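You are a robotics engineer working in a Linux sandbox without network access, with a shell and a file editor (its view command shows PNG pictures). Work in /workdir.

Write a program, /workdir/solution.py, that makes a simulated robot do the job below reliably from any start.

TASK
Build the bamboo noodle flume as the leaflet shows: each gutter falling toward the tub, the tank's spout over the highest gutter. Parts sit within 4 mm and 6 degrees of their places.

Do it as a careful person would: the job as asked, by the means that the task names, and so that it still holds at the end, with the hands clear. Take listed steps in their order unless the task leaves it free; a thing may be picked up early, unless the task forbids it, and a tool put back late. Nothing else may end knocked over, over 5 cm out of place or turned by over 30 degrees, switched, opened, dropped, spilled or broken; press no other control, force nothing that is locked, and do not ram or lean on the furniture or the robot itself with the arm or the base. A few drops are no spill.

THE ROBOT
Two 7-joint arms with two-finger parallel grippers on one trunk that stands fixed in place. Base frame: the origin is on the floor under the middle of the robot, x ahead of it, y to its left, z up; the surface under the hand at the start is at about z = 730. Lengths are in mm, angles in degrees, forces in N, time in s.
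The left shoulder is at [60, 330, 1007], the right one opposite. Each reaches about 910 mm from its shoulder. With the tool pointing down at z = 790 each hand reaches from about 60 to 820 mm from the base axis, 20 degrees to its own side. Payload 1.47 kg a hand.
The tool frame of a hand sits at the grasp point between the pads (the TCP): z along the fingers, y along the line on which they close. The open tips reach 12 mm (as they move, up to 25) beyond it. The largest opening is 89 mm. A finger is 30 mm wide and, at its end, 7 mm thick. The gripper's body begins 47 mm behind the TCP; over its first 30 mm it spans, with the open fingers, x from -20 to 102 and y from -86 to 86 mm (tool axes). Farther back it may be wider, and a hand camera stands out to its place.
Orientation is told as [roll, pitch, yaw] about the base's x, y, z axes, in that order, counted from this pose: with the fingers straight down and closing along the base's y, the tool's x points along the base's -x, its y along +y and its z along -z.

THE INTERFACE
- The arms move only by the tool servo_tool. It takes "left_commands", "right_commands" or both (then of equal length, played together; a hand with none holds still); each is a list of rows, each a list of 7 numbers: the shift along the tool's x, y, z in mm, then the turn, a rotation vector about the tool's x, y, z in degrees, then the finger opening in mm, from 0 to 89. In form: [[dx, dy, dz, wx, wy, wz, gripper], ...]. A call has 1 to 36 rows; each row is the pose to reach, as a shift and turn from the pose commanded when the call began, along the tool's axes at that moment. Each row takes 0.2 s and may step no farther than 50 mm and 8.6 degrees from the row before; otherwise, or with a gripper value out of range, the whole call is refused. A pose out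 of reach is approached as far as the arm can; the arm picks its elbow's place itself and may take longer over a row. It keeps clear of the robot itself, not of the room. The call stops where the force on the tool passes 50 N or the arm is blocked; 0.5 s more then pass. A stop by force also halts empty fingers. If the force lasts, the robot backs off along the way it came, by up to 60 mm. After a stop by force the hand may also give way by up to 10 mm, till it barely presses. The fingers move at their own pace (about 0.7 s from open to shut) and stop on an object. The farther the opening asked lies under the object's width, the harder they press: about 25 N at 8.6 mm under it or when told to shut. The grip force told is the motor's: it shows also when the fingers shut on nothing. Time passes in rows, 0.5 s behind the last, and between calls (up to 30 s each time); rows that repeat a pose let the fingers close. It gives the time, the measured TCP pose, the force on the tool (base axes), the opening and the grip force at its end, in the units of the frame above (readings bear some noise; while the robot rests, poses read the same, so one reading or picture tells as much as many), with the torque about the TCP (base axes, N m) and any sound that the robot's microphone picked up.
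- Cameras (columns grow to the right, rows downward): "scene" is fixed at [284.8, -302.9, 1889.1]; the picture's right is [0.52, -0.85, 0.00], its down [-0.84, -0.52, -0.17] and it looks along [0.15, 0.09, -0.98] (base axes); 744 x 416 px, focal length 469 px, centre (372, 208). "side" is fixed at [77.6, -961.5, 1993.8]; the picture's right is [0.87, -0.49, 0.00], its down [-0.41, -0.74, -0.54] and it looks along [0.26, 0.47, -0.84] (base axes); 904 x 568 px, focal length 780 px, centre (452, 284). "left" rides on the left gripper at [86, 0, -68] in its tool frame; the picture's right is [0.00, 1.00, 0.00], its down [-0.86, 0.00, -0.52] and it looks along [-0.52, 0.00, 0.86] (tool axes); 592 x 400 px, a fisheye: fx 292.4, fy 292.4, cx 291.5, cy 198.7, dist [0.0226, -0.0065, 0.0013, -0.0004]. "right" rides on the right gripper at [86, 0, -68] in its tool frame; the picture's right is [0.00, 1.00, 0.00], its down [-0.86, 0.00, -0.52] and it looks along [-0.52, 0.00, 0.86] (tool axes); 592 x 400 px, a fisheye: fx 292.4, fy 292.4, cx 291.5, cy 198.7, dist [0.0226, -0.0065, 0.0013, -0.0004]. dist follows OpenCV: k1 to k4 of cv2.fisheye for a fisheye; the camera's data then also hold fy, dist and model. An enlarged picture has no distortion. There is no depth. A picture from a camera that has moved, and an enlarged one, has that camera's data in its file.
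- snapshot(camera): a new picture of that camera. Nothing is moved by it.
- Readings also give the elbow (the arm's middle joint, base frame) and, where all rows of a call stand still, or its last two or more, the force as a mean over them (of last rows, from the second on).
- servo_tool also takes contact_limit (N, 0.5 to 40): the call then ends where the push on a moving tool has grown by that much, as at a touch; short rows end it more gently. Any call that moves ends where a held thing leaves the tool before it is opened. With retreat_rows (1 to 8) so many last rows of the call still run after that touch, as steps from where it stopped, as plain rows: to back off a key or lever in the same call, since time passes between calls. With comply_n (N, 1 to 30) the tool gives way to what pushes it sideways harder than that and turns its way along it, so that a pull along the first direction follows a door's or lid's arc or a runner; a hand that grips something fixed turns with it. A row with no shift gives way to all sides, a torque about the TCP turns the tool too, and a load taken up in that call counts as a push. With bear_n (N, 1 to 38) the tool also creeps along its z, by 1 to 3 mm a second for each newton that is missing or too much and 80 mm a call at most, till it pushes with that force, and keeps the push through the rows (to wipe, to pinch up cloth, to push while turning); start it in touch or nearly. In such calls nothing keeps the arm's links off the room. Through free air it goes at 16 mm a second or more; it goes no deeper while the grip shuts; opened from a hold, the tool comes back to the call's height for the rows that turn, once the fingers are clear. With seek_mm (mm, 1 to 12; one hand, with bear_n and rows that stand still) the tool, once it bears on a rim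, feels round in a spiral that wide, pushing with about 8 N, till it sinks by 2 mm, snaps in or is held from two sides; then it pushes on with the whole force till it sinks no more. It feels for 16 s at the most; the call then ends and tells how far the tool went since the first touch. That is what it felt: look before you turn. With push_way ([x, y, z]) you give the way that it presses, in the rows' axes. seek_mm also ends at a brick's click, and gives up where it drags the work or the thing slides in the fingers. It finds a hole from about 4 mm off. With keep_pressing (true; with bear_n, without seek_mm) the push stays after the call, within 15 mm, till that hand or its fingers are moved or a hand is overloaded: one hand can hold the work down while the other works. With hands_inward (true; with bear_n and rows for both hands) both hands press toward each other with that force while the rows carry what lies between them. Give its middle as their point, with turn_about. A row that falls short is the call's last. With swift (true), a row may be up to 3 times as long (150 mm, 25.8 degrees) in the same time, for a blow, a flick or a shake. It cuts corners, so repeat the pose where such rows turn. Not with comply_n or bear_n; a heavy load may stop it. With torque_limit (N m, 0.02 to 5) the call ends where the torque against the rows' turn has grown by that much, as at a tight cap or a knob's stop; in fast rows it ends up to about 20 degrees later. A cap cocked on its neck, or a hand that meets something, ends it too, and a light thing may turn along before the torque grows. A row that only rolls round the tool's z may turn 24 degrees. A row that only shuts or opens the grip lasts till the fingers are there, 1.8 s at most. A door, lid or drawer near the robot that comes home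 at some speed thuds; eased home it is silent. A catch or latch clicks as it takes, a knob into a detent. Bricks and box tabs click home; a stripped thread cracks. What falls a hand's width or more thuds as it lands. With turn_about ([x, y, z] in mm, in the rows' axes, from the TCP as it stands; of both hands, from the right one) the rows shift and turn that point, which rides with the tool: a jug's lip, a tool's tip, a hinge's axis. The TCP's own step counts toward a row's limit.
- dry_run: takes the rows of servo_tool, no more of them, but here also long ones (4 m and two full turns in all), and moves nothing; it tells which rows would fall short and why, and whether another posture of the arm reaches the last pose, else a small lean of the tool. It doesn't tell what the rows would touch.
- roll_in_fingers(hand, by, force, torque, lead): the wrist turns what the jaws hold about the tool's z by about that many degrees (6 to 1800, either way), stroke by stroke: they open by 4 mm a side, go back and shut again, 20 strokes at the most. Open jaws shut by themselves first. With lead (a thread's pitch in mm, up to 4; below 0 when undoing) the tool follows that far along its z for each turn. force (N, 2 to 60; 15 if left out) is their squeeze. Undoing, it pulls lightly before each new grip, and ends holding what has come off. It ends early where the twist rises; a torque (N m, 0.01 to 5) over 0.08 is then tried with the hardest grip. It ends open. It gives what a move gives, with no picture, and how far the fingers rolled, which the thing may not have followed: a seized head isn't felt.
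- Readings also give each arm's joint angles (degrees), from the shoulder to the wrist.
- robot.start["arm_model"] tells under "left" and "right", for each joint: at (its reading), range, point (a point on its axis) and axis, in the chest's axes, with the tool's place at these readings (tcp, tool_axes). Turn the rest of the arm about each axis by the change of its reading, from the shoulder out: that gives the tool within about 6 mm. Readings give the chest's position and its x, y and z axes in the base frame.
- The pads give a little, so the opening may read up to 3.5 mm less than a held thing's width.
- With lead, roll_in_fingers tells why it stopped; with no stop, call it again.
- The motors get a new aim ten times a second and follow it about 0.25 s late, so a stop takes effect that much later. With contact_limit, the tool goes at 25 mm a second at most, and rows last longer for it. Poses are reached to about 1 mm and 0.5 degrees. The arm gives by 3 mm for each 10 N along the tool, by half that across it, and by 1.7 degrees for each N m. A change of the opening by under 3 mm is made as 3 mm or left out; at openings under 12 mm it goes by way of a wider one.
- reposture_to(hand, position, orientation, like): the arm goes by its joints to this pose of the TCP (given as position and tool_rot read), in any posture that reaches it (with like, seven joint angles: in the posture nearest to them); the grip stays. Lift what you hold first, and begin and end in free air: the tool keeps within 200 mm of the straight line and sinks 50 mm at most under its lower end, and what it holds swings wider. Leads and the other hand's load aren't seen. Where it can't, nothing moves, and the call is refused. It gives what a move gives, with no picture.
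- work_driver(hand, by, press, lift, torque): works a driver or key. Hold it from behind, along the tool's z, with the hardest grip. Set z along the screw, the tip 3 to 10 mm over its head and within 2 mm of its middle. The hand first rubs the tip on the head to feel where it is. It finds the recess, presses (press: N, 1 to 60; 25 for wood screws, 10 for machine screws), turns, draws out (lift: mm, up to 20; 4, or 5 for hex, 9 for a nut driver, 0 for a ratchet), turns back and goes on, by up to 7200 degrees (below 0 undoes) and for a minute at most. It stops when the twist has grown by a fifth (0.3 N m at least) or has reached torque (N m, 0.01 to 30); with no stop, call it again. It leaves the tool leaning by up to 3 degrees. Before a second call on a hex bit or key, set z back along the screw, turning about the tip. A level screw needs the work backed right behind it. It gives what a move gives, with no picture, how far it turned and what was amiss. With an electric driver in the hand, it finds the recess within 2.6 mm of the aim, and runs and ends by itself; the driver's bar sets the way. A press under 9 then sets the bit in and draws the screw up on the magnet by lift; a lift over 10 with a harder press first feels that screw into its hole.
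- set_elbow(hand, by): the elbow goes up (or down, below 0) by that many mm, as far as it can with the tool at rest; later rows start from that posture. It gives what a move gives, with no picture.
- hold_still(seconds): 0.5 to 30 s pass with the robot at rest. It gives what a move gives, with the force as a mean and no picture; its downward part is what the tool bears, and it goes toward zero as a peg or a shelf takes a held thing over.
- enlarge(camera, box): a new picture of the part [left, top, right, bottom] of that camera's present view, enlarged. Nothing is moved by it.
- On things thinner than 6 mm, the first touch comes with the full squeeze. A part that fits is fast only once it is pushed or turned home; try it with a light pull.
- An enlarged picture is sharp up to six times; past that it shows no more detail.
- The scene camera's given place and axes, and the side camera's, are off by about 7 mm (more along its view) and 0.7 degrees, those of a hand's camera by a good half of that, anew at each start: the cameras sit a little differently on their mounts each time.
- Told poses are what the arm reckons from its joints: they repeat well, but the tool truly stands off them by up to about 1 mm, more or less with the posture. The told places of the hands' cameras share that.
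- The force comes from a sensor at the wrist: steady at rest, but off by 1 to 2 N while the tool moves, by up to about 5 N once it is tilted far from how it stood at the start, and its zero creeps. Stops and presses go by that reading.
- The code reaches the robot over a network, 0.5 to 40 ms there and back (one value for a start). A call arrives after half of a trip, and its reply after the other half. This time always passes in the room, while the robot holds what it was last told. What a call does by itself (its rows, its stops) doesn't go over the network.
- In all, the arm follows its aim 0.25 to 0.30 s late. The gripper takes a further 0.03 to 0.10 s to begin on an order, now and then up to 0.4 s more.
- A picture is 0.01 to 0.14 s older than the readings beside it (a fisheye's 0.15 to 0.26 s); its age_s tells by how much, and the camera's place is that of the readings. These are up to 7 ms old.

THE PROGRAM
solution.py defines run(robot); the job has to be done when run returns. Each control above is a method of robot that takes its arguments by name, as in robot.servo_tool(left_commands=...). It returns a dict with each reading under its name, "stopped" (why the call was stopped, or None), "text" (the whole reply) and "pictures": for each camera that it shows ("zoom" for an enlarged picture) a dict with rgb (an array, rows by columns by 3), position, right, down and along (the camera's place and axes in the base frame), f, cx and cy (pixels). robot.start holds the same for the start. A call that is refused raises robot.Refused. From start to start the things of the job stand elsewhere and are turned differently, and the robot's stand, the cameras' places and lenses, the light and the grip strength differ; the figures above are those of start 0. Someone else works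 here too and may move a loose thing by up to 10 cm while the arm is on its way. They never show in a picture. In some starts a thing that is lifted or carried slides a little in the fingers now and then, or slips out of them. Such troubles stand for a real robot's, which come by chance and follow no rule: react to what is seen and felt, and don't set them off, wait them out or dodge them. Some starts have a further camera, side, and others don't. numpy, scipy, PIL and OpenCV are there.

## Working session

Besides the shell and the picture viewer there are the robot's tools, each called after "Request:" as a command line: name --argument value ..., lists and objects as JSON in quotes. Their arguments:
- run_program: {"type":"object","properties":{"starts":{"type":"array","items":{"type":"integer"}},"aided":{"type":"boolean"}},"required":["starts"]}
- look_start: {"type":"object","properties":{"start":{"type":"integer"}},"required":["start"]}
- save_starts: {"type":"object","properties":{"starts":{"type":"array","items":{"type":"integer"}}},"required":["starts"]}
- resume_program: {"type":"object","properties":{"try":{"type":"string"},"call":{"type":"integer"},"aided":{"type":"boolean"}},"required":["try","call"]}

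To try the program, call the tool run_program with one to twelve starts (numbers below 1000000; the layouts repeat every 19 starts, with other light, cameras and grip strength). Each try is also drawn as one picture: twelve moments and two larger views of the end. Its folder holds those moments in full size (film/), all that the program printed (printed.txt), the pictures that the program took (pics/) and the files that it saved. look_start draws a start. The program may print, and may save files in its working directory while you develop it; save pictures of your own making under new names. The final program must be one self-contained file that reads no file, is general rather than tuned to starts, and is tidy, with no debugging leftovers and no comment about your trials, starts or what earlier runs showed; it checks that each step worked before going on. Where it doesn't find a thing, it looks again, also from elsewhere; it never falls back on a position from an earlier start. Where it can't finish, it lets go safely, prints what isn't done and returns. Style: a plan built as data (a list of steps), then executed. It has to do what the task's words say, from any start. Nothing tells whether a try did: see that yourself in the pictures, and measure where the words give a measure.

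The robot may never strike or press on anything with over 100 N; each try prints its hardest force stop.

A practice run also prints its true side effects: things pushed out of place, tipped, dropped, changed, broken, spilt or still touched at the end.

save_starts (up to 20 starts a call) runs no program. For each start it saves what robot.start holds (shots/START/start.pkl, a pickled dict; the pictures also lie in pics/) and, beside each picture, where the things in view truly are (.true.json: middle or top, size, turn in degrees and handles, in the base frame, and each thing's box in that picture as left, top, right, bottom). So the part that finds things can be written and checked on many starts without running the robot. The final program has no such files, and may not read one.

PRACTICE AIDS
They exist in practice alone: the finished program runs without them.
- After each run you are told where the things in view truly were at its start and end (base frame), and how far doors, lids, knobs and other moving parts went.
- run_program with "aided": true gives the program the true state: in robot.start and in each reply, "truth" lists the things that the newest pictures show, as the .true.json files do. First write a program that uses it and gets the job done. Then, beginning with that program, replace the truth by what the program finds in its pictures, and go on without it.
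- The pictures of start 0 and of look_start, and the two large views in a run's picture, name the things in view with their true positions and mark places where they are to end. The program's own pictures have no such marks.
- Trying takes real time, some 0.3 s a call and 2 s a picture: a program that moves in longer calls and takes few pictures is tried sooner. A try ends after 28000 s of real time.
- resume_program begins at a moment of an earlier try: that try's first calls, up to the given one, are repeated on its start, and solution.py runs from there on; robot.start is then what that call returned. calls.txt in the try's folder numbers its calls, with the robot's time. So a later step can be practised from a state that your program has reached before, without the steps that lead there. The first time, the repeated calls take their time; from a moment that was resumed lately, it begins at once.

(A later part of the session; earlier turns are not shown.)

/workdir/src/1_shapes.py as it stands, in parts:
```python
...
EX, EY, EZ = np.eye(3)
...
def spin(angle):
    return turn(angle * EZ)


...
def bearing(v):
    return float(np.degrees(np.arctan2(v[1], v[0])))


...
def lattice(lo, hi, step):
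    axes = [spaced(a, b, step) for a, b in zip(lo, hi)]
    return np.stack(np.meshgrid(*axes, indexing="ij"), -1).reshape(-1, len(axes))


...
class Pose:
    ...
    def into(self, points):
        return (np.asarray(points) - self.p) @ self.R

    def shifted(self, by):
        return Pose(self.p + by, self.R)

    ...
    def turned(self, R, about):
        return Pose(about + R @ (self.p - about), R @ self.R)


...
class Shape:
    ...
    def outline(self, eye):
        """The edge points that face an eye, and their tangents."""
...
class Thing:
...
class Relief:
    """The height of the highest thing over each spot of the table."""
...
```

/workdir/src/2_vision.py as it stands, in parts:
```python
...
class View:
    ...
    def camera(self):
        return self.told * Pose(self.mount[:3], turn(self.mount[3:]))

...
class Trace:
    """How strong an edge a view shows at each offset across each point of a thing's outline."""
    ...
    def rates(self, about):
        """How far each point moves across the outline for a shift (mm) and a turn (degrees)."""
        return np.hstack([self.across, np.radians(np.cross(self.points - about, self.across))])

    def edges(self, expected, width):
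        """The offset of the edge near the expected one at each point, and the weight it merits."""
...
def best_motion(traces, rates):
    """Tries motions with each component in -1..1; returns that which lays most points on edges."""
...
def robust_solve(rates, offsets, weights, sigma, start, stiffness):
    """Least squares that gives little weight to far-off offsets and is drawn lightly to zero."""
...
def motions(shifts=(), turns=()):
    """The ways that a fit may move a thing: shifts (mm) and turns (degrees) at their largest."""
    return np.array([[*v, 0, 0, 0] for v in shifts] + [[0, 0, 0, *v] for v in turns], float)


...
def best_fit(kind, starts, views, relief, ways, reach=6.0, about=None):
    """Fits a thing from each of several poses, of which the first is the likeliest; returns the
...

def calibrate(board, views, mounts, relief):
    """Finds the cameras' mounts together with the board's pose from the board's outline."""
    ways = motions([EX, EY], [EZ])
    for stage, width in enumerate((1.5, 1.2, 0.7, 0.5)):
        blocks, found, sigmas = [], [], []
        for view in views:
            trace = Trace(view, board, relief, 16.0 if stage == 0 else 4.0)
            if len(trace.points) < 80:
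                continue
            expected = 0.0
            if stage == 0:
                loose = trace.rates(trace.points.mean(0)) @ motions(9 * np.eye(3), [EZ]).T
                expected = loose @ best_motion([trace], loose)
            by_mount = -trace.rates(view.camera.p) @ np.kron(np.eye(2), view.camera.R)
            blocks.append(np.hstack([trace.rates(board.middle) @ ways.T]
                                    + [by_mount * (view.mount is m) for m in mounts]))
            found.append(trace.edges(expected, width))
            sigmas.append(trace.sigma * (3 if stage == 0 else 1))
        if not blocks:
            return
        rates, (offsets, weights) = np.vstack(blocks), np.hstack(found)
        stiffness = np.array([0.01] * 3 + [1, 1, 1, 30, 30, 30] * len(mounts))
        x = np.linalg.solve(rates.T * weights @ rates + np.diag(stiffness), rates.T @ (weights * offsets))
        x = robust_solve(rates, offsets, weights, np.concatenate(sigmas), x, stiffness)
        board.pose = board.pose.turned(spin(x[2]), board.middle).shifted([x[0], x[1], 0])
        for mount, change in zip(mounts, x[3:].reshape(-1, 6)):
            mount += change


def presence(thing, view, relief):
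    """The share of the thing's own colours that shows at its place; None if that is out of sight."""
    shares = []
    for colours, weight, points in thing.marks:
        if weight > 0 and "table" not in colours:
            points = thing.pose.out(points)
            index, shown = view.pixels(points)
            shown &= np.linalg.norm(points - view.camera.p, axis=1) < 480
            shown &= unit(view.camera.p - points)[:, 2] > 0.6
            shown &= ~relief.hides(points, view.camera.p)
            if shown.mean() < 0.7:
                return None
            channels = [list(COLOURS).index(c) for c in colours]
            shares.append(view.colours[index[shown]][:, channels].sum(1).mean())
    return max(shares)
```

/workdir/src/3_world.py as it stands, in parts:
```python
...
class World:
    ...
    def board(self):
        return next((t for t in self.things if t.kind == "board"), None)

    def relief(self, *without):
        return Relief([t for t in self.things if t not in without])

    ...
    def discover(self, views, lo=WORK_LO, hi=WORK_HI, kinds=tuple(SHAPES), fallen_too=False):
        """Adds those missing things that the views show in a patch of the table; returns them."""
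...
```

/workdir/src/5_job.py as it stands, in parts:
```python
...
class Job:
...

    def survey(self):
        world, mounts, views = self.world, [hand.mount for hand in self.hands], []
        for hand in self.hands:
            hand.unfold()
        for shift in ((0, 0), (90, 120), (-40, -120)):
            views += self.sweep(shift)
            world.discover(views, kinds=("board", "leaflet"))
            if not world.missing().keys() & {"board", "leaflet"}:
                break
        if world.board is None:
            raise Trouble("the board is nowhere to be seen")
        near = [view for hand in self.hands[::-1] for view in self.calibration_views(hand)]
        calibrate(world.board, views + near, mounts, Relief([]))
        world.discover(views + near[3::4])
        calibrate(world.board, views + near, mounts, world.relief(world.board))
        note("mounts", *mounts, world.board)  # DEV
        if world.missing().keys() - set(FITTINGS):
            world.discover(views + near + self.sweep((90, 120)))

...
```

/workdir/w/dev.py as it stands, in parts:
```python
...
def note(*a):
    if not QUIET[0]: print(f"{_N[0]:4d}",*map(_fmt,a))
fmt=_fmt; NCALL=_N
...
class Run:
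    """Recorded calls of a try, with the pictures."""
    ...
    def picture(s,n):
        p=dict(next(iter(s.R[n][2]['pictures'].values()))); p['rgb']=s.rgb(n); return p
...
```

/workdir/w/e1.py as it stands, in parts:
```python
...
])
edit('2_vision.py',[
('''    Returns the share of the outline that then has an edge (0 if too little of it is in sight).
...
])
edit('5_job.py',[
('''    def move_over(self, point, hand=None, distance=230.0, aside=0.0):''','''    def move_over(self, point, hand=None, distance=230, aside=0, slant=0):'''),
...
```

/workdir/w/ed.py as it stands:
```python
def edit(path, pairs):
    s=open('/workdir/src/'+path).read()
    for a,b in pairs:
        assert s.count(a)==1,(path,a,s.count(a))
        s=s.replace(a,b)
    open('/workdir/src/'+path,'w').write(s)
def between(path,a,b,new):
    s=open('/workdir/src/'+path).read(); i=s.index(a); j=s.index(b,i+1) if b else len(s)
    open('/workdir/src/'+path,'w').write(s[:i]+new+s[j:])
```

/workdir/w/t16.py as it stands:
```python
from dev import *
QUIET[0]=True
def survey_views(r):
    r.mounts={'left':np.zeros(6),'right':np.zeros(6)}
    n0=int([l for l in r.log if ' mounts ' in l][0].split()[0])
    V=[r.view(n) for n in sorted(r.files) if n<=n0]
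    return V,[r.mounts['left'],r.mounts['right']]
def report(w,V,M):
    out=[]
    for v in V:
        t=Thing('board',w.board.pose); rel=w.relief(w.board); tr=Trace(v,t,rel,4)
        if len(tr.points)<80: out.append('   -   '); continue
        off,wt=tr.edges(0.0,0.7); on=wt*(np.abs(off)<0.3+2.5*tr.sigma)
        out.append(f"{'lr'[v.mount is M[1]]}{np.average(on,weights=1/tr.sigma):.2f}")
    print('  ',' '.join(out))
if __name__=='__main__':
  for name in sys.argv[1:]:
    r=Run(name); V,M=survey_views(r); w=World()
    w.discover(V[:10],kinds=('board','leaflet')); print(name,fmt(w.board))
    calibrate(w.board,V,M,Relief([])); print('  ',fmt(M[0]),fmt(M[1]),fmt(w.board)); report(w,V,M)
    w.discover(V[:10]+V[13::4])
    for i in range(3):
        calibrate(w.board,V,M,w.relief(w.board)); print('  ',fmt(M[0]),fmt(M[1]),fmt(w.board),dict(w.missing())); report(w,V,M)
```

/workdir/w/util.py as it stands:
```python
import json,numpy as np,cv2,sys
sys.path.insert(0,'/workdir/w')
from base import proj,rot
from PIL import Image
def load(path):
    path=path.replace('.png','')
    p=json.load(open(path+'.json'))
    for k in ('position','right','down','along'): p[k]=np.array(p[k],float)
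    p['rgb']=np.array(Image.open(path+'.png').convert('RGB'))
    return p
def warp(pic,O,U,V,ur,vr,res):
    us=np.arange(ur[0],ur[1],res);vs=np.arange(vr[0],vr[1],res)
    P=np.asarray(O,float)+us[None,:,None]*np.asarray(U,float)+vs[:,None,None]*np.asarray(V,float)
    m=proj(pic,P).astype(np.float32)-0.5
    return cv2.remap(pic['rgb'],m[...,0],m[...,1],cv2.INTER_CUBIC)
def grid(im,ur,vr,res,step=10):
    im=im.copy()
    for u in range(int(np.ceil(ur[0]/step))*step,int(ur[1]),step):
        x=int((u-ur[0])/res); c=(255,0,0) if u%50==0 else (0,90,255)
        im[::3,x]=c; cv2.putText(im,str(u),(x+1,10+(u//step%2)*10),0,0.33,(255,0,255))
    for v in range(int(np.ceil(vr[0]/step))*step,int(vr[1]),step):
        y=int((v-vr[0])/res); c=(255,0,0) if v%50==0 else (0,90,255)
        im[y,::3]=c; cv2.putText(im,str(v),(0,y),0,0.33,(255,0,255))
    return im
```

```bash
cd /workdir/w && python3 - <<'E'
from ed import *
between('2_vision.py','def calibrate(','def presence(','''def calibrate(board, views, mounts, relief):
    """Finds the cameras' mounts together with the board's pose from the board's outline.

    In the first rounds each view is matched to the board on its own, within a wide reach.
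    """
    ways = motions([EX, EY], [EZ])
    for reach, width in ((16, 1.5), (12, 1.5), (8, 1.5), (0, 1.2), (0, 0.7), (0, 0.5)):
        blocks, found, sigmas = [], [], []
        for view in views:
            trace = Trace(view, board, relief, 4.0 + 1.2 * reach)
            if len(trace.points) < 80:
                continue
            expected = 0.0
            if reach:
                free = trace.rates(trace.points.mean(0)) @ motions(reach * np.eye(3), [reach / 8 * EZ]).T
                expected = free @ best_motion([trace], free)
            by_mount = -trace.rates(view.camera.p) @ np.kron(np.eye(2), view.camera.R)
            blocks.append(np.hstack([trace.rates(board.middle) @ ways.T]
                                    + [by_mount * (view.mount is m) for m in mounts]))
            found.append(trace.edges(expected, width))
            sigmas.append(trace.sigma * (3 if reach else 1))
        if not blocks:
            return
        rates, (offsets, weights) = np.vstack(blocks), np.hstack(found)
        stiffness = np.array([0.01] * 3 + [1, 1, 1, 30, 30, 30] * len(mounts))
        x = np.linalg.solve(rates.T * weights @ rates + np.diag(stiffness), rates.T @ (weights * offsets))
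        x = robust_solve(rates, offsets, weights, np.concatenate(sigmas), x, stiffness)
        board.pose = board.pose.turned(spin(x[2]), board.middle).shifted([x[0], x[1], 0])
        for mount, change in zip(mounts, x[3:].reshape(-1, 6)):
            mount += change


''')
E
cat > t17.py <<'E'
from t16 import *
def worst(w,V):
    out=[]
    for v in V[10:]:
        tr=Trace(v,w.board,Relief([]),4); off,wt=tr.edges(0.0,0.7); out.append(np.average(wt*(np.abs(off)<0.3+2.5*tr.sigma),weights=1/tr.sigma))
    return min(out)
rng=np.random.default_rng(1)
for name in sys.argv[1:]:
    r=Run(name); V,M=survey_views(r); w=World()
    w.discover(V[:10],kinds=('board',)); p0=w.board.pose; t0=time.time()
    calibrate(w.board,V,M,Relief([])); good=[m.copy() for m in M]; s=f'{name} {fmt(M[0])} {fmt(M[1])} {worst(w,V):.2f} {time.time()-t0:.1f}s |'; pg=w.board.pose
    for k in range(5):
        for m,g in zip(M,good): m[:]=g+rng.normal(size=6)*[5,5,9,.5,.5,.5]
        w.board.pose=pg.turned(spin(rng.normal()*.8),pg.p).shifted([*rng.normal(size=2)*4,0])
        calibrate(w.board,V,M,Relief([])); s+=f' {max(np.abs(m-g)[:3].max() for m,g in zip(M,good)):.1f}'
    print(s,flush=True)
E
(OMP_NUM_THREADS=1 python3 t17.py 014_start14 014_start10 014_start11 013_start1 013_start4 013_start5 012_start3 012_start12 > /tmp/a & OMP_NUM_THREADS=1 python3 t17.py 014_start17 014_start13 014_start16 013_start6 013_start7 013_start8 012_start2 012_start15 >/tmp/b; wait; cat /tmp/a /tmp/b)
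```

```text
014_start14 [-2.0 -2.7 -2.9 -0.5 0.2 -0.6] [2.8 -2.4 -12.2 0.4 -0.4 -0.0] 0.23 1.2s | 0.0 0.0 0.0 0.0 0.0
014_start10 [-1.6 -1.7 7.1 0.3 0.3 -0.0] [-0.8 0.4 2.7 -0.1 -0.4 -0.2] 0.89 1.3s | 0.0 0.0 0.0 0.0 0.0
014_start11 [-1.5 0.4 4.9 0.1 -0.4 -0.2] [2.3 1.0 3.4 0.2 -0.0 -0.6] 1.00 1.5s | 0.0 0.0 0.0 0.0 0.0
013_start1 [-0.5 0.4 -4.7 0.3 0.2 -0.3] [-0.1 1.4 1.0 -0.1 0.2 0.2] 0.96 1.6s | 0.0 0.0 0.0 0.0 0.0
013_start4 [-2.6 2.9 -1.7 0.2 -0.4 0.2] [2.3 -2.0 -2.3 0.2 0.2 -0.1] 0.99 1.2s | 0.0 0.0 0.0 0.0 0.0
013_start5 [-0.4 1.7 -1.1 0.1 0.1 0.3] [-0.4 3.5 4.2 0.2 0.2 -0.1] 0.99 1.4s | 0.0 0.0 0.0 0.0 0.0
012_start3 [3.7 -4.7 -16.8 0.1 -0.2 -0.1] [-0.4 2.5 -2.3 -0.2 -0.3 0.0] 0.31 1.4s | 0.0 0.0 0.0 0.0 0.0
012_start12 [0.0 -0.5 9.8 0.1 -0.2 0.1] [1.3 -2.2 1.3 -0.2 0.0 -0.3] 0.99 1.3s | 0.0 0.0 0.0 0.0 0.0
014_start17 [0.8 7.7 2.4 0.1 -0.1 0.0] [1.4 -0.9 -10.7 0.3 0.2 0.6] 0.23 1.4s | 0.0 0.0 0.0 0.0 0.0
014_start13 [-1.8 -0.1 -3.7 -0.5 -0.3 0.0] [1.7 1.6 -5.3 0.4 -0.2 0.2] 0.99 1.2s | 0.0 0.0 0.0 0.0 0.0
014_start16 [1.4 -2.2 -2.5 -0.4 -0.1 0.1] [-1.8 -5.4 -3.5 0.0 0.1 0.1] 0.90 1.5s | 0.0 0.0 0.0 0.0 0.0
013_start6 [0.2 -1.5 1.0 -0.3 0.2 0.2] [0.9 1.4 -0.0 -0.1 -0.5 0.0] 0.96 1.4s | 0.0 0.0 0.0 0.0 0.0
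013_start7 [-3.1 -2.2 5.4 -0.3 -0.1 0.0] [-0.8 -0.3 5.5 0.2 -0.2 -0.1] 0.99 1.6s | 0.0 0.0 0.0 0.0 0.0
013_start8 [-0.3 -3.1 2.0 0.1 0.2 0.4] [-2.2 1.3 -0.7 -0.3 0.1 -0.2] 0.89 1.7s | 0.0 0.0 0.0 0.0 0.0
012_start2 [3.6 0.8 -2.0 -0.4 -0.1 0.4] [2.6 -4.4 7.8 -0.3 0.0 -0.4] 0.98 1.5s | 0.0 0.0 0.0 0.0 0.0
012_start15 [5.5 -2.0 0.3 -0.0 -0.2 0.0] [-0.7 -2.9 -1.8 -0.7 -0.2 -0.2] 0.72 1.4s | 0.0 0.0 0.0 0.0 0.0
```

```bash
cd /workdir/w && cat > t18.py <<'E'
from t16 import *
for name in sys.argv[1:]:
    r=Run(name); V,M=survey_views(r); w=World(); N=[n for n in sorted(r.files)]
    w.discover(V[:10],kinds=('board',)); calibrate(w.board,V,M,Relief([])); print(name,fmt(M[0]),fmt(M[1]),fmt(w.board))
    for n,v in list(zip(N,V))[6:]:
        about=np.array([*v.camera.p[:2],750])
        q,t=best_fit('board',[w.board.pose.shifted(s) for s in lattice([-6,-6,0],[6,6,0],6)],[v],Relief([]),motions(5*np.eye(3),[.8*EZ,.5*EX,.5*EY]),8,about)
        side=r.R[n][1]['camera']; 
        print('  ',n,side,fmt(v.tool),f'{q:.2f}',fmt(t.pose.out(w.board.pose.into(about))-about),fmt(Rotation.from_matrix(t.pose.R@w.board.pose.R.T).as_rotvec(degrees=True)*10),v.picture.get('age_s'),round(v.picture['f'],1),fmt(np.array(r.R[n-1][2][side+'_joint angles']).round()))
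E
OMP_NUM_THREADS=1 python3 t18.py 014_start14 014_start17 012_start3
```

```text
014_start14 [-2.0 -2.7 -2.9 -0.5 0.2 -0.6] [2.8 -2.4 -12.2 0.4 -0.4 -0.0] <board [587.4 -95.9 730.0] y-90.4 t0>
   28 right (629,-450,1051 h0 l30 r0) 1.00 [1.0 0.1 1.1] [-1.1 -0.1 1.1] 0.23 292.4 [-8.0 -0.0 -6.0 115.0 12.0 37.0 -21.0]
   31 right (631,-201,1050 h0 l30 r0) 1.00 [0.1 0.7 -0.3] [0.8 2.6 0.8] 0.251 292.4 [4.0 0.0 10.0 114.0 -12.0 37.0 22.0]
   34 right (370,-198,1049 h-0 l30 r-0) 1.00 [-0.1 -0.4 -0.0] [-0.4 -0.4 0.2] 0.246 292.4 [14.0 -52.0 14.0 154.0 -3.0 50.0 27.0]
   37 right (369,-451,1049 h-0 l30 r0) 1.00 [0.8 -1.1 -1.4] [2.1 -2.2 1.2] 0.22 292.4 [3.0 -58.0 -25.0 154.0 -16.0 52.0 -10.0]
   40 right (562,-376,956 h-80 l-0 r-0) 0.95 [-4.0 3.3 -0.6] [0.3 -1.6 -0.3] 0.245 292.4 [-5.0 7.0 -0.0 110.0 0.0 63.0 74.0]
   43 right (562,-317,955 h-0 l-0 r0) 1.00 [-0.1 0.2 -0.5] [0.8 -1.1 0.2] 0.239 292.4 [-4.0 7.0 6.0 111.0 -1.0 62.0 2.0]
   46 right (562,-257,955 h80 l0 r0) 1.00 [3.5 3.3 -0.3] [1.6 1.2 -0.1] 0.244 292.4 [-4.0 8.0 13.0 110.0 -2.0 63.0 -70.0]
   49 right (532,-316,955 h-0 l30 r0) 1.00 [0.0 -0.0 -0.2] [1.0 -1.1 0.6] 0.25 292.4 [-15.0 -15.0 18.0 147.0 9.0 18.0 -5.0]
   55 left (572,64,956 h-80 l0 r-0) 1.00 [-0.3 0.4 -0.3] [-0.3 -1.1 -1.3] 0.17 292.4 [24.0 21.0 4.0 91.0 -1.0 68.0 -52.0]
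   58 left (571,122,956 h-0 l-0 r0) 1.00 [-0.2 -0.2 -0.5] [-1.2 -0.6 -0.8] 0.175 292.4 [28.0 16.0 -7.0 98.0 2.0 66.0 21.0]
   61 left (572,183,955 h80 l0 r-0) 1.00 [0.1 -0.4 -0.9] [-2.4 -0.2 -1.0] 0.189 292.4 [31.0 13.0 -16.0 104.0 4.0 64.0 93.0]
   64 left (541,123,955 h0 l30 r-0) 1.00 [0.6 -0.1 -0.2] [-1.5 1.0 -0.8] 0.172 292.4 [36.0 -3.0 -10.0 133.0 -30.0 26.0 50.0]
014_start17 [0.8 7.7 2.4 0.1 -0.1 0.0] [1.4 -0.9 -10.7 0.3 0.2 0.6] <board [528.6 -240.0 730.0] y-89.3 t0>
   28 right (630,-451,1050 h0 l30 r0) 1.00 [0.7 0.0 0.1] [-1.8 3.3 0.5] 0.205 292.4 [-7.0 0.0 -7.0 114.0 11.0 37.0 -21.0]
   31 right (630,-200,1050 h0 l30 r0) 1.00 [0.3 -0.8 0.4] [-1.4 3.4 -0.6] 0.203 292.4 [6.0 0.0 9.0 114.0 -12.0 37.0 23.0]
   34 right (370,-200,1049 h0 l30 r0) 1.00 [-0.3 0.4 0.4] [-0.0 2.3 0.2] 0.207 292.4 [14.0 -52.0 13.0 154.0 -2.0 50.0 26.0]
   37 right (368,-450,1051 h-0 l30 r-0) 1.00 [0.5 0.8 -0.3] [0.1 0.9 1.0] 0.192 292.4 [2.0 -58.0 -24.0 154.0 -16.0 52.0 -10.0]
   40 right (507,-377,955 h-80 l-0 r-0) 0.99 [-0.3 -0.1 0.2] [1.6 1.1 0.3] 0.193 292.4 [-7.0 -3.0 1.0 122.0 0.0 61.0 74.0]
   43 right (507,-317,954 h-0 l0 r-0) 1.00 [-0.2 0.0 0.2] [-0.8 0.2 0.9] 0.187 292.4 [-1.0 -4.0 3.0 123.0 0.0 60.0 2.0]
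   46 right (507,-257,956 h80 l-0 r0) 0.98 [-0.5 -0.2 0.5] [1.5 -3.0 0.8] 0.205 292.4 [5.0 -2.0 5.0 122.0 0.0 61.0 -71.0]
   49 right (477,-317,955 h0 l30 r0) 1.00 [0.6 0.1 0.4] [-0.5 0.8 -0.2] 0.212 292.4 [-10.0 -27.0 14.0 157.0 13.0 20.0 -7.0]
   55 left (498,-79,956 h-80 l0 r-0) 1.00 [2.9 0.8 0.4] [-2.3 1.5 -0.3] 0.211 292.4 [31.0 26.0 15.0 84.0 -7.0 70.0 -33.0]
   58 left (499,-20,955 h0 l0 r0) 1.00 [-0.0 0.1 0.0] [-1.0 -0.6 0.1] 0.219 292.4 [35.0 18.0 4.0 96.0 -1.0 66.0 40.0]
   61 left (498,40,955 h80 l0 r0) 1.00 [0.1 -3.0 0.7] [1.9 -0.8 -0.2] 0.203 292.4 [39.0 11.0 -6.0 105.0 1.0 64.0 113.0]
   64 left (469,-20,955 h0 l30 r-0) 0.99 [0.3 -0.1 -1.0] [-0.7 -0.2 -0.7] 0.203 292.4 [45.0 2.0 2.0 124.0 -36.0 38.0 72.0]
012_start3 [3.7 -4.7 -16.8 0.1 -0.2 -0.1] [-0.4 2.5 -2.3 -0.2 -0.3 0.0] <board [538.8 -316.3 730.0] y-90.2 t0>
   28 right (630,-450,1049 h-0 l30 r0) 0.98 [0.1 0.2 -0.1] [-0.8 2.5 0.2] 0.201 292.4 [-7.0 -0.0 -6.0 115.0 11.0 36.0 -21.0]
   31 right (630,-200,1050 h0 l30 r0) 1.00 [0.3 -0.5 -0.4] [-1.3 2.2 -0.2] 0.2 292.4 [6.0 0.0 9.0 114.0 -12.0 37.0 22.0]
   34 right (370,-200,1050 h-0 l30 r-0) 1.00 [0.5 -0.2 -0.2] [-0.4 0.9 -0.0] 0.176 292.4 [15.0 -52.0 13.0 153.0 -3.0 51.0 27.0]
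   37 right (369,-450,1049 h-0 l30 r0) 1.00 [0.4 0.3 -0.5] [0.7 1.3 0.7] 0.175 292.4 [3.0 -58.0 -25.0 154.0 -16.0 52.0 -9.0]
   40 right (522,-392,955 h-80 l0 r-0) 1.00 [-0.1 0.4 -0.1] [-0.1 -1.9 -0.9] 0.187 292.4 [-6.0 0.0 -1.0 119.0 -0.0 61.0 73.0]
   43 right (522,-331,955 h-0 l0 r0) 1.00 [-0.2 -0.2 0.0] [-0.5 -0.9 -0.4] 0.183 292.4 [-2.0 -1.0 2.0 120.0 0.0 61.0 -0.0]
   46 right (522,-272,955 h80 l-0 r0) 1.00 [0.2 -0.4 0.1] [-0.9 -1.1 -0.6] 0.179 292.4 [2.0 0.0 6.0 119.0 0.0 61.0 -73.0]
   49 right (492,-331,955 h-0 l30 r-0) 1.00 [0.3 0.0 -0.2] [-0.5 -0.1 -0.0] 0.184 292.4 [-12.0 -24.0 13.0 154.0 13.0 20.0 -10.0]
   56 left (523,-160,956 h-80 l0 r0) 1.00 [-2.2 0.3 -0.6] [0.3 -2.0 -0.6] 0.188 292.4 [39.0 47.0 16.0 52.0 -12.0 82.0 -29.0]
   59 left (523,-99,955 h-0 l-0 r0) 1.00 [-0.2 0.1 -0.1] [-0.1 -0.5 -0.0] 0.184 292.4 [41.0 34.0 3.0 73.0 -2.0 74.0 44.0]
   62 left (523,-40,954 h80 l-0 r0) 0.99 [-0.3 1.8 -0.3] [-1.9 0.3 -0.0] 0.179 292.4 [49.0 25.0 -13.0 87.0 6.0 69.0 115.0]
   65 left (493,-99,956 h0 l30 r-0) 1.00 [-0.0 0.1 0.8] [-0.1 0.9 0.3] 0.175 292.4 [57.0 16.0 -7.0 107.0 -32.0 42.0 72.0]
```

```bash
cd /workdir/w && python3 - <<'E'
from ed import *
between('2_vision.py','def calibrate(','def presence(','''def calibrate(mount, views, pose, relief):
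    """Corrects a camera's mount by its views of the board; returns the board's pose as it sees it.

    In the first rounds each view is matched to the board on its own, within a wide reach.
    """
    board, ways = Thing("board", pose), motions([EX, EY], [EZ])
    stiffness = np.array([0.01, 0.01, 0.01, 1, 1, 1, 30, 30, 30])
    for reach, width in ((14, 1.5), (8, 1.5), (0, 1.2), (0, 0.7), (0, 0.5)):
        blocks, found, sigmas = [], [], []
        for view in views:
            trace = Trace(view, board, relief, 4.0 + 1.2 * reach)
            if len(trace.points) < 80:
                continue
            expected = 0.0
            if reach:
                free = trace.rates(trace.points.mean(0)) @ motions(reach * np.eye(3), [reach / 8 * EZ]).T
                expected = free @ best_motion([trace], free)
            by_mount = -trace.rates(view.camera.p) @ np.kron(np.eye(2), view.camera.R)
            blocks.append(np.hstack([trace.rates(board.middle) @ ways.T, by_mount]))
            found.append(trace.edges(expected, width))
            sigmas.append(trace.sigma * (3 if reach else 1))
        if not blocks:
            break
        rates, (offsets, weights) = np.vstack(blocks), np.hstack(found)
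        x = np.linalg.solve(rates.T * weights @ rates + np.diag(stiffness), rates.T @ (weights * offsets))
        x = robust_solve(rates, offsets, weights, np.concatenate(sigmas), x, stiffness)
        board.pose = board.pose.turned(spin(x[2]), board.middle).shifted([x[0], x[1], 0])
        mount += x[3:]
    return board.pose


''')
edit('5_job.py',[
('''    def survey(self):
        world, mounts, views = self.world, [hand.mount for hand in self.hands], []
''','''    def calibrate(self, views, relief):
        """Calibrates each camera on its own, as the arms needn't agree on where the board is."""
        board = self.world.board
        a, b = [calibrate(hand.mount, [view for view in views if view.mount is hand.mount], board.pose, relief)
                for hand in self.hands]
        board.pose = Pose((a.p + b.p) / 2, spin(bearing(a.R[:, 0] + b.R[:, 0])))
        note("mounts", *[hand.mount for hand in self.hands], board, a.p - b.p, bearing((b.R.T @ a.R)[:, 0]))  # DEV

    def survey(self):
        world, views = self.world, []
'''),
('calibrate(world.board, views + near, mounts, Relief([]))','self.calibrate(views + near, Relief([]))'),
('''        calibrate(world.board, views + near, mounts, world.relief(world.board))
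        note("mounts", *mounts, world.board)  # DEV
''','''        self.calibrate(views + near, world.relief(world.board))
'''),
])
E
cat > t17.py <<'E'
from t16 import *
def worst(pose,V):
    out=[]
    for v in V[-4:]:
        tr=Trace(v,Thing('board',pose),Relief([]),4); off,wt=tr.edges(0.0,0.7); out.append(np.average(wt*(np.abs(off)<0.3+2.5*tr.sigma),weights=1/tr.sigma))
    return min(out)
rng=np.random.default_rng(1)
for name in sys.argv[1:]:
    r=Run(name); V,M=survey_views(r); w=World()
    w.discover(V[:10],kinds=('board',)); p0=w.board.pose; t0=time.time(); s=name
    T=[t for t in r.R[0][2]['truth'] if 'board' in str(t.get('name',t))][0]
    for m in M:
        U=[v for v in V if v.mount is m]; pg=calibrate(m,U,p0,Relief([])); g=m.copy(); e=0
        for k in range(3):
            m[:]=g+rng.normal(size=6)*[5,5,9,.5,.5,.5]
            calibrate(m,U,pg.turned(spin(rng.normal()*.8),pg.p).shifted([*rng.normal(size=2)*4,0]),Relief([])); e=max(e,np.abs(m-g)[:3].max())
        s+=f' | {fmt(g)} {worst(pg,U):.2f} {fmt(pg.p[:2]-T["middle"][:2])} {bearing(pg.R[:,0]):.1f} e{e:.1f}'
    print(s,flush=True)
E
(OMP_NUM_THREADS=1 python3 t17.py 014_start14 014_start10 014_start11 013_start1 013_start4 013_start5 012_start3 012_start12 > /tmp/a & OMP_NUM_THREADS=1 python3 t17.py 014_start17 014_start13 014_start16 013_start6 013_start7 013_start8 012_start2 012_start15 >/tmp/b; wait; cat /tmp/a /tmp/b)
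```

```text
Traceback (most recent call last):
  File "/workdir/w/t17.py", line 17, in <module>
    s+=f' | {fmt(g)} {worst(pg,U):.2f} {fmt(pg.p[:2]-T["middle"][:2])} {bearing(pg.R[:,0]):.1f} e{e:.1f}'
                                                     ~^^^^^^^^^^
KeyError: 'middle'
Traceback (most recent call last):
  File "/workdir/w/t17.py", line 17, in <module>
    s+=f' | {fmt(g)} {worst(pg,U):.2f} {fmt(pg.p[:2]-T["middle"][:2])} {bearing(pg.R[:,0]):.1f} e{e:.1f}'
                                                     ~^^^^^^^^^^
KeyError: 'middle'
```

```bash
cd /workdir/w && python3 -c "
from dev import *
r=Run('014_start14'); print(r.R[0][2]['truth'][:2])"
```

```text
[{'name': 'flume board', 'centre': [588.0, -94.0, 740.0], 'size': [610.0, 160.0, 20.0], 'yaw': -90.0, 'tilt': 0, 'foot_top_z': [730.0, 750.0]}, {'name': 'tank post', 'centre': [447.0, 102.0, 817.0], 'size': [28.0, 28.0, 160.0], 'yaw': -87.0, 'tilt': 0, 'foot_top_z': [737.0, 897.0]}]
```

```bash
cd /workdir/w && sed -i 's/T\["middle"\]/T["centre"]/' t17.py && (OMP_NUM_THREADS=1 python3 t17.py 014_start14 014_start10 014_start11 013_start1 013_start4 013_start5 012_start3 012_start12 > /tmp/a & OMP_NUM_THREADS=1 python3 t17.py 014_start17 014_start13 014_start16 013_start6 013_start7 013_start8 012_start2 012_start15 >/tmp/b; wait; cat /tmp/a /tmp/b)
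```

```text
014_start14 | [-1.9 -2.7 -2.9 -0.6 0.2 -0.5] 0.99 [-1.0 -2.1] -90.6 e0.0 | [-1.1 -2.4 -12.4 0.4 -0.3 -0.1] 0.96 [-1.4 2.0] -90.3 e0.0
014_start10 | [-1.7 -2.4 6.6 0.2 0.3 -0.2] 1.00 [1.3 -0.1] -89.4 e0.0 | [-0.9 0.9 2.9 -0.1 -0.4 -0.2] 1.00 [-0.6 -0.4] -89.3 e0.0
014_start11 | [-1.4 0.5 5.0 0.1 -0.4 -0.1] 1.00 [-0.7 -0.1] -90.0 e0.0 | [2.3 0.8 3.3 0.2 -0.1 -0.5] 1.00 [0.4 0.2] -90.0 e0.0
013_start1 | [-0.4 -0.2 -5.1 0.2 0.2 -0.4] 1.00 [0.4 -0.8] -90.0 e0.0 | [-0.2 1.5 1.0 -0.1 0.1 0.1] 0.98 [-0.8 0.5] -90.0 e0.0
013_start4 | [-2.4 2.5 -2.1 0.2 -0.4 0.2] 1.00 [0.3 -1.3] -90.1 e0.0 | [2.1 -2.1 -2.4 0.2 0.1 -0.2] 1.00 [-0.6 0.1] -90.0 e0.0
013_start5 | [-0.3 2.3 -0.7 0.1 0.1 0.4] 1.00 [-0.8 -0.2] -90.0 e0.0 | [-0.4 3.2 4.1 0.2 0.2 0.0] 1.00 [0.8 -0.5] -90.1 e0.0
012_start3 | [2.7 -3.4 -16.2 0.2 -0.2 0.1] 0.99 [-0.7 0.6] -90.3 e0.0 | [-0.4 2.2 -2.3 -0.2 -0.3 0.1] 1.00 [1.0 -0.5] -90.3 e0.0
012_start12 | [0.3 -0.3 9.8 0.1 -0.2 0.3] 1.00 [-0.3 -1.2] 88.4 e0.0 | [1.6 -2.3 1.3 -0.1 -0.1 -0.1] 1.00 [1.7 -0.6] 88.3 e0.0
014_start17 | [3.0 5.7 1.2 0.0 -0.3 0.0] 0.99 [0.3 -0.4] -89.3 e0.0 | [1.3 -0.8 -10.7 0.3 0.2 0.5] 0.97 [-1.7 1.1] -89.2 e0.0
014_start13 | [-2.0 0.5 -3.2 -0.4 -0.3 0.3] 1.00 [-0.8 0.6] -89.9 e0.0 | [1.7 1.3 -5.4 0.4 -0.3 0.3] 0.99 [1.3 1.0] -89.8 e0.0
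014_start16 | [1.3 -2.5 -2.7 -0.4 -0.1 -0.0] 1.00 [0.9 -0.1] -90.0 e0.0 | [-1.9 -5.3 -3.4 -0.0 0.2 0.0] 0.98 [-0.4 -0.8] -90.0 e0.0
013_start6 | [0.5 -1.4 0.9 -0.3 0.2 0.4] 1.00 [-1.3 -0.2] -90.1 e0.0 | [0.9 1.1 -0.1 -0.1 -0.6 0.0] 1.00 [-0.0 0.9] -89.9 e0.0
013_start7 | [-2.8 -1.8 5.5 -0.3 -0.1 0.2] 1.00 [-1.1 -0.3] -90.1 e0.0 | [-0.7 -0.6 5.4 0.2 -0.3 -0.1] 1.00 [0.3 0.8] -90.0 e0.0
013_start8 | [-0.1 -3.5 1.7 0.0 0.2 0.4] 1.00 [0.1 -1.0] -90.1 e0.0 | [-2.3 1.3 -0.7 -0.3 0.0 -0.2] 0.99 [-0.3 0.5] -90.0 e0.0
012_start2 | [3.3 0.7 -1.8 -0.4 -0.1 0.4] 1.00 [0.7 0.9] -90.1 e0.0 | [2.5 -4.4 7.8 -0.3 0.1 -0.4] 1.00 [0.5 -0.2] -90.0 e0.0
012_start15 | [4.9 -1.6 0.8 -0.0 -0.2 0.1] 1.00 [-0.5 0.1] -89.9 e0.0 | [-0.7 -3.2 -1.9 -0.7 -0.2 -0.2] 1.00 [0.6 0.1] -90.0 e0.0
```

```bash
cd /workdir/w && cat > t19.py <<'E'
from t16 import *
def cost(pose,V):
    o=[];W=[]
    for v in V:
        tr=Trace(v,Thing('board',pose),Relief([]),4)
        if len(tr.points)<80: continue
        off,wt=tr.edges(0.0,0.7); o.append(np.log1p((off/tr.sigma/2)**2)); W.append(wt)
    return np.average(np.hstack(o),weights=np.hstack(W))
for name in sys.argv[1:]:
    r=Run(name); V,M=survey_views(r); w=World()
    w.discover(V[:10],kinds=('board',)); p0=w.board.pose
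    T=r.R[0][2]['truth'][0]
    for m in M:
        U=[v for v in V if v.mount is m]; f0=U[0].picture['f']; s=name
        for k in (.98,.99,1,1.01,1.02):
            for v in U: v.picture['f']=v.picture['fy']=f0*k
            pg=calibrate(m,U,p0,Relief([])); s+=f' | {cost(pg,U):.3f} z{m[2]:.1f} {fmt(pg.p[:2]-T["centre"][:2])}'
        print(s,flush=True)
E
(OMP_NUM_THREADS=1 python3 t19.py 014_start14 012_start3 012_start12 > /tmp/a & OMP_NUM_THREADS=1 python3 t19.py 014_start17 013_start6 012_start2 >/tmp/b; wait; cat /tmp/a /tmp/b)
```

```text
014_start14 | 0.440 z5.4 [-1.2 -2.0] | 0.304 z1.1 [-1.1 -2.0] | 0.190 z-2.9 [-1.0 -2.1] | 0.163 z-6.8 [-0.9 -2.1] | 0.241 z-10.5 [-0.9 -2.2]
014_start14 | 0.336 z-4.2 [-1.6 1.9] | 0.186 z-8.3 [-1.5 2.0] | 0.105 z-12.4 [-1.4 2.0] | 0.144 z-16.4 [-1.3 2.1] | 0.268 z-20.5 [-1.2 2.1]
012_start3 | 0.356 z-9.3 [-0.9 0.5] | 0.217 z-12.7 [-0.8 0.6] | 0.122 z-16.2 [-0.7 0.6] | 0.111 z-19.7 [-0.5 0.6] | 0.181 z-23.2 [-0.3 0.7]
012_start3 | 0.397 z6.6 [1.0 -0.6] | 0.232 z2.1 [1.0 -0.6] | 0.128 z-2.3 [1.0 -0.5] | 0.156 z-6.7 [1.0 -0.4] | 0.279 z-11.1 [1.1 -0.4]
012_start12 | 0.369 z17.1 [-0.5 -1.1] | 0.220 z13.5 [-0.4 -1.2] | 0.115 z9.8 [-0.3 -1.2] | 0.128 z6.1 [-0.3 -1.2] | 0.246 z2.5 [-0.2 -1.3]
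012_start12 | 0.389 z9.2 [1.4 -0.8] | 0.231 z5.3 [1.5 -0.7] | 0.136 z1.3 [1.7 -0.6] | 0.162 z-2.7 [1.7 -0.5] | 0.284 z-6.7 [1.8 -0.4]
014_start17 | 0.376 z8.1 [-0.1 -0.5] | 0.267 z4.7 [0.1 -0.5] | 0.232 z1.2 [0.3 -0.4] | 0.270 z-2.2 [0.5 -0.4] | 0.373 z-5.6 [0.7 -0.4]
014_start17 | 0.475 z-2.1 [-1.7 1.1] | 0.351 z-6.5 [-1.7 1.1] | 0.288 z-10.7 [-1.7 1.1] | 0.315 z-14.8 [-1.6 1.2] | 0.407 z-19.0 [-1.5 1.3]
013_start6 | 0.402 z8.2 [-1.5 -0.1] | 0.267 z4.6 [-1.4 -0.1] | 0.180 z0.9 [-1.3 -0.2] | 0.194 z-2.7 [-1.1 -0.2] | 0.300 z-6.3 [-1.0 -0.2]
013_start6 | 0.358 z7.5 [-0.2 0.8] | 0.207 z3.9 [-0.1 0.8] | 0.114 z-0.1 [-0.0 0.9] | 0.170 z-4.2 [0.0 0.9] | 0.318 z-8.3 [0.1 0.9]
012_start2 | 0.329 z5.4 [0.5 1.0] | 0.184 z1.8 [0.5 0.9] | 0.110 z-1.8 [0.7 0.9] | 0.149 z-5.5 [0.8 0.9] | 0.261 z-9.0 [0.9 0.9]
012_start2 | 0.411 z16.0 [0.3 -0.3] | 0.228 z11.9 [0.4 -0.2] | 0.098 z7.8 [0.5 -0.2] | 0.136 z3.8 [0.5 -0.2] | 0.286 z-0.2 [0.6 -0.2]
```

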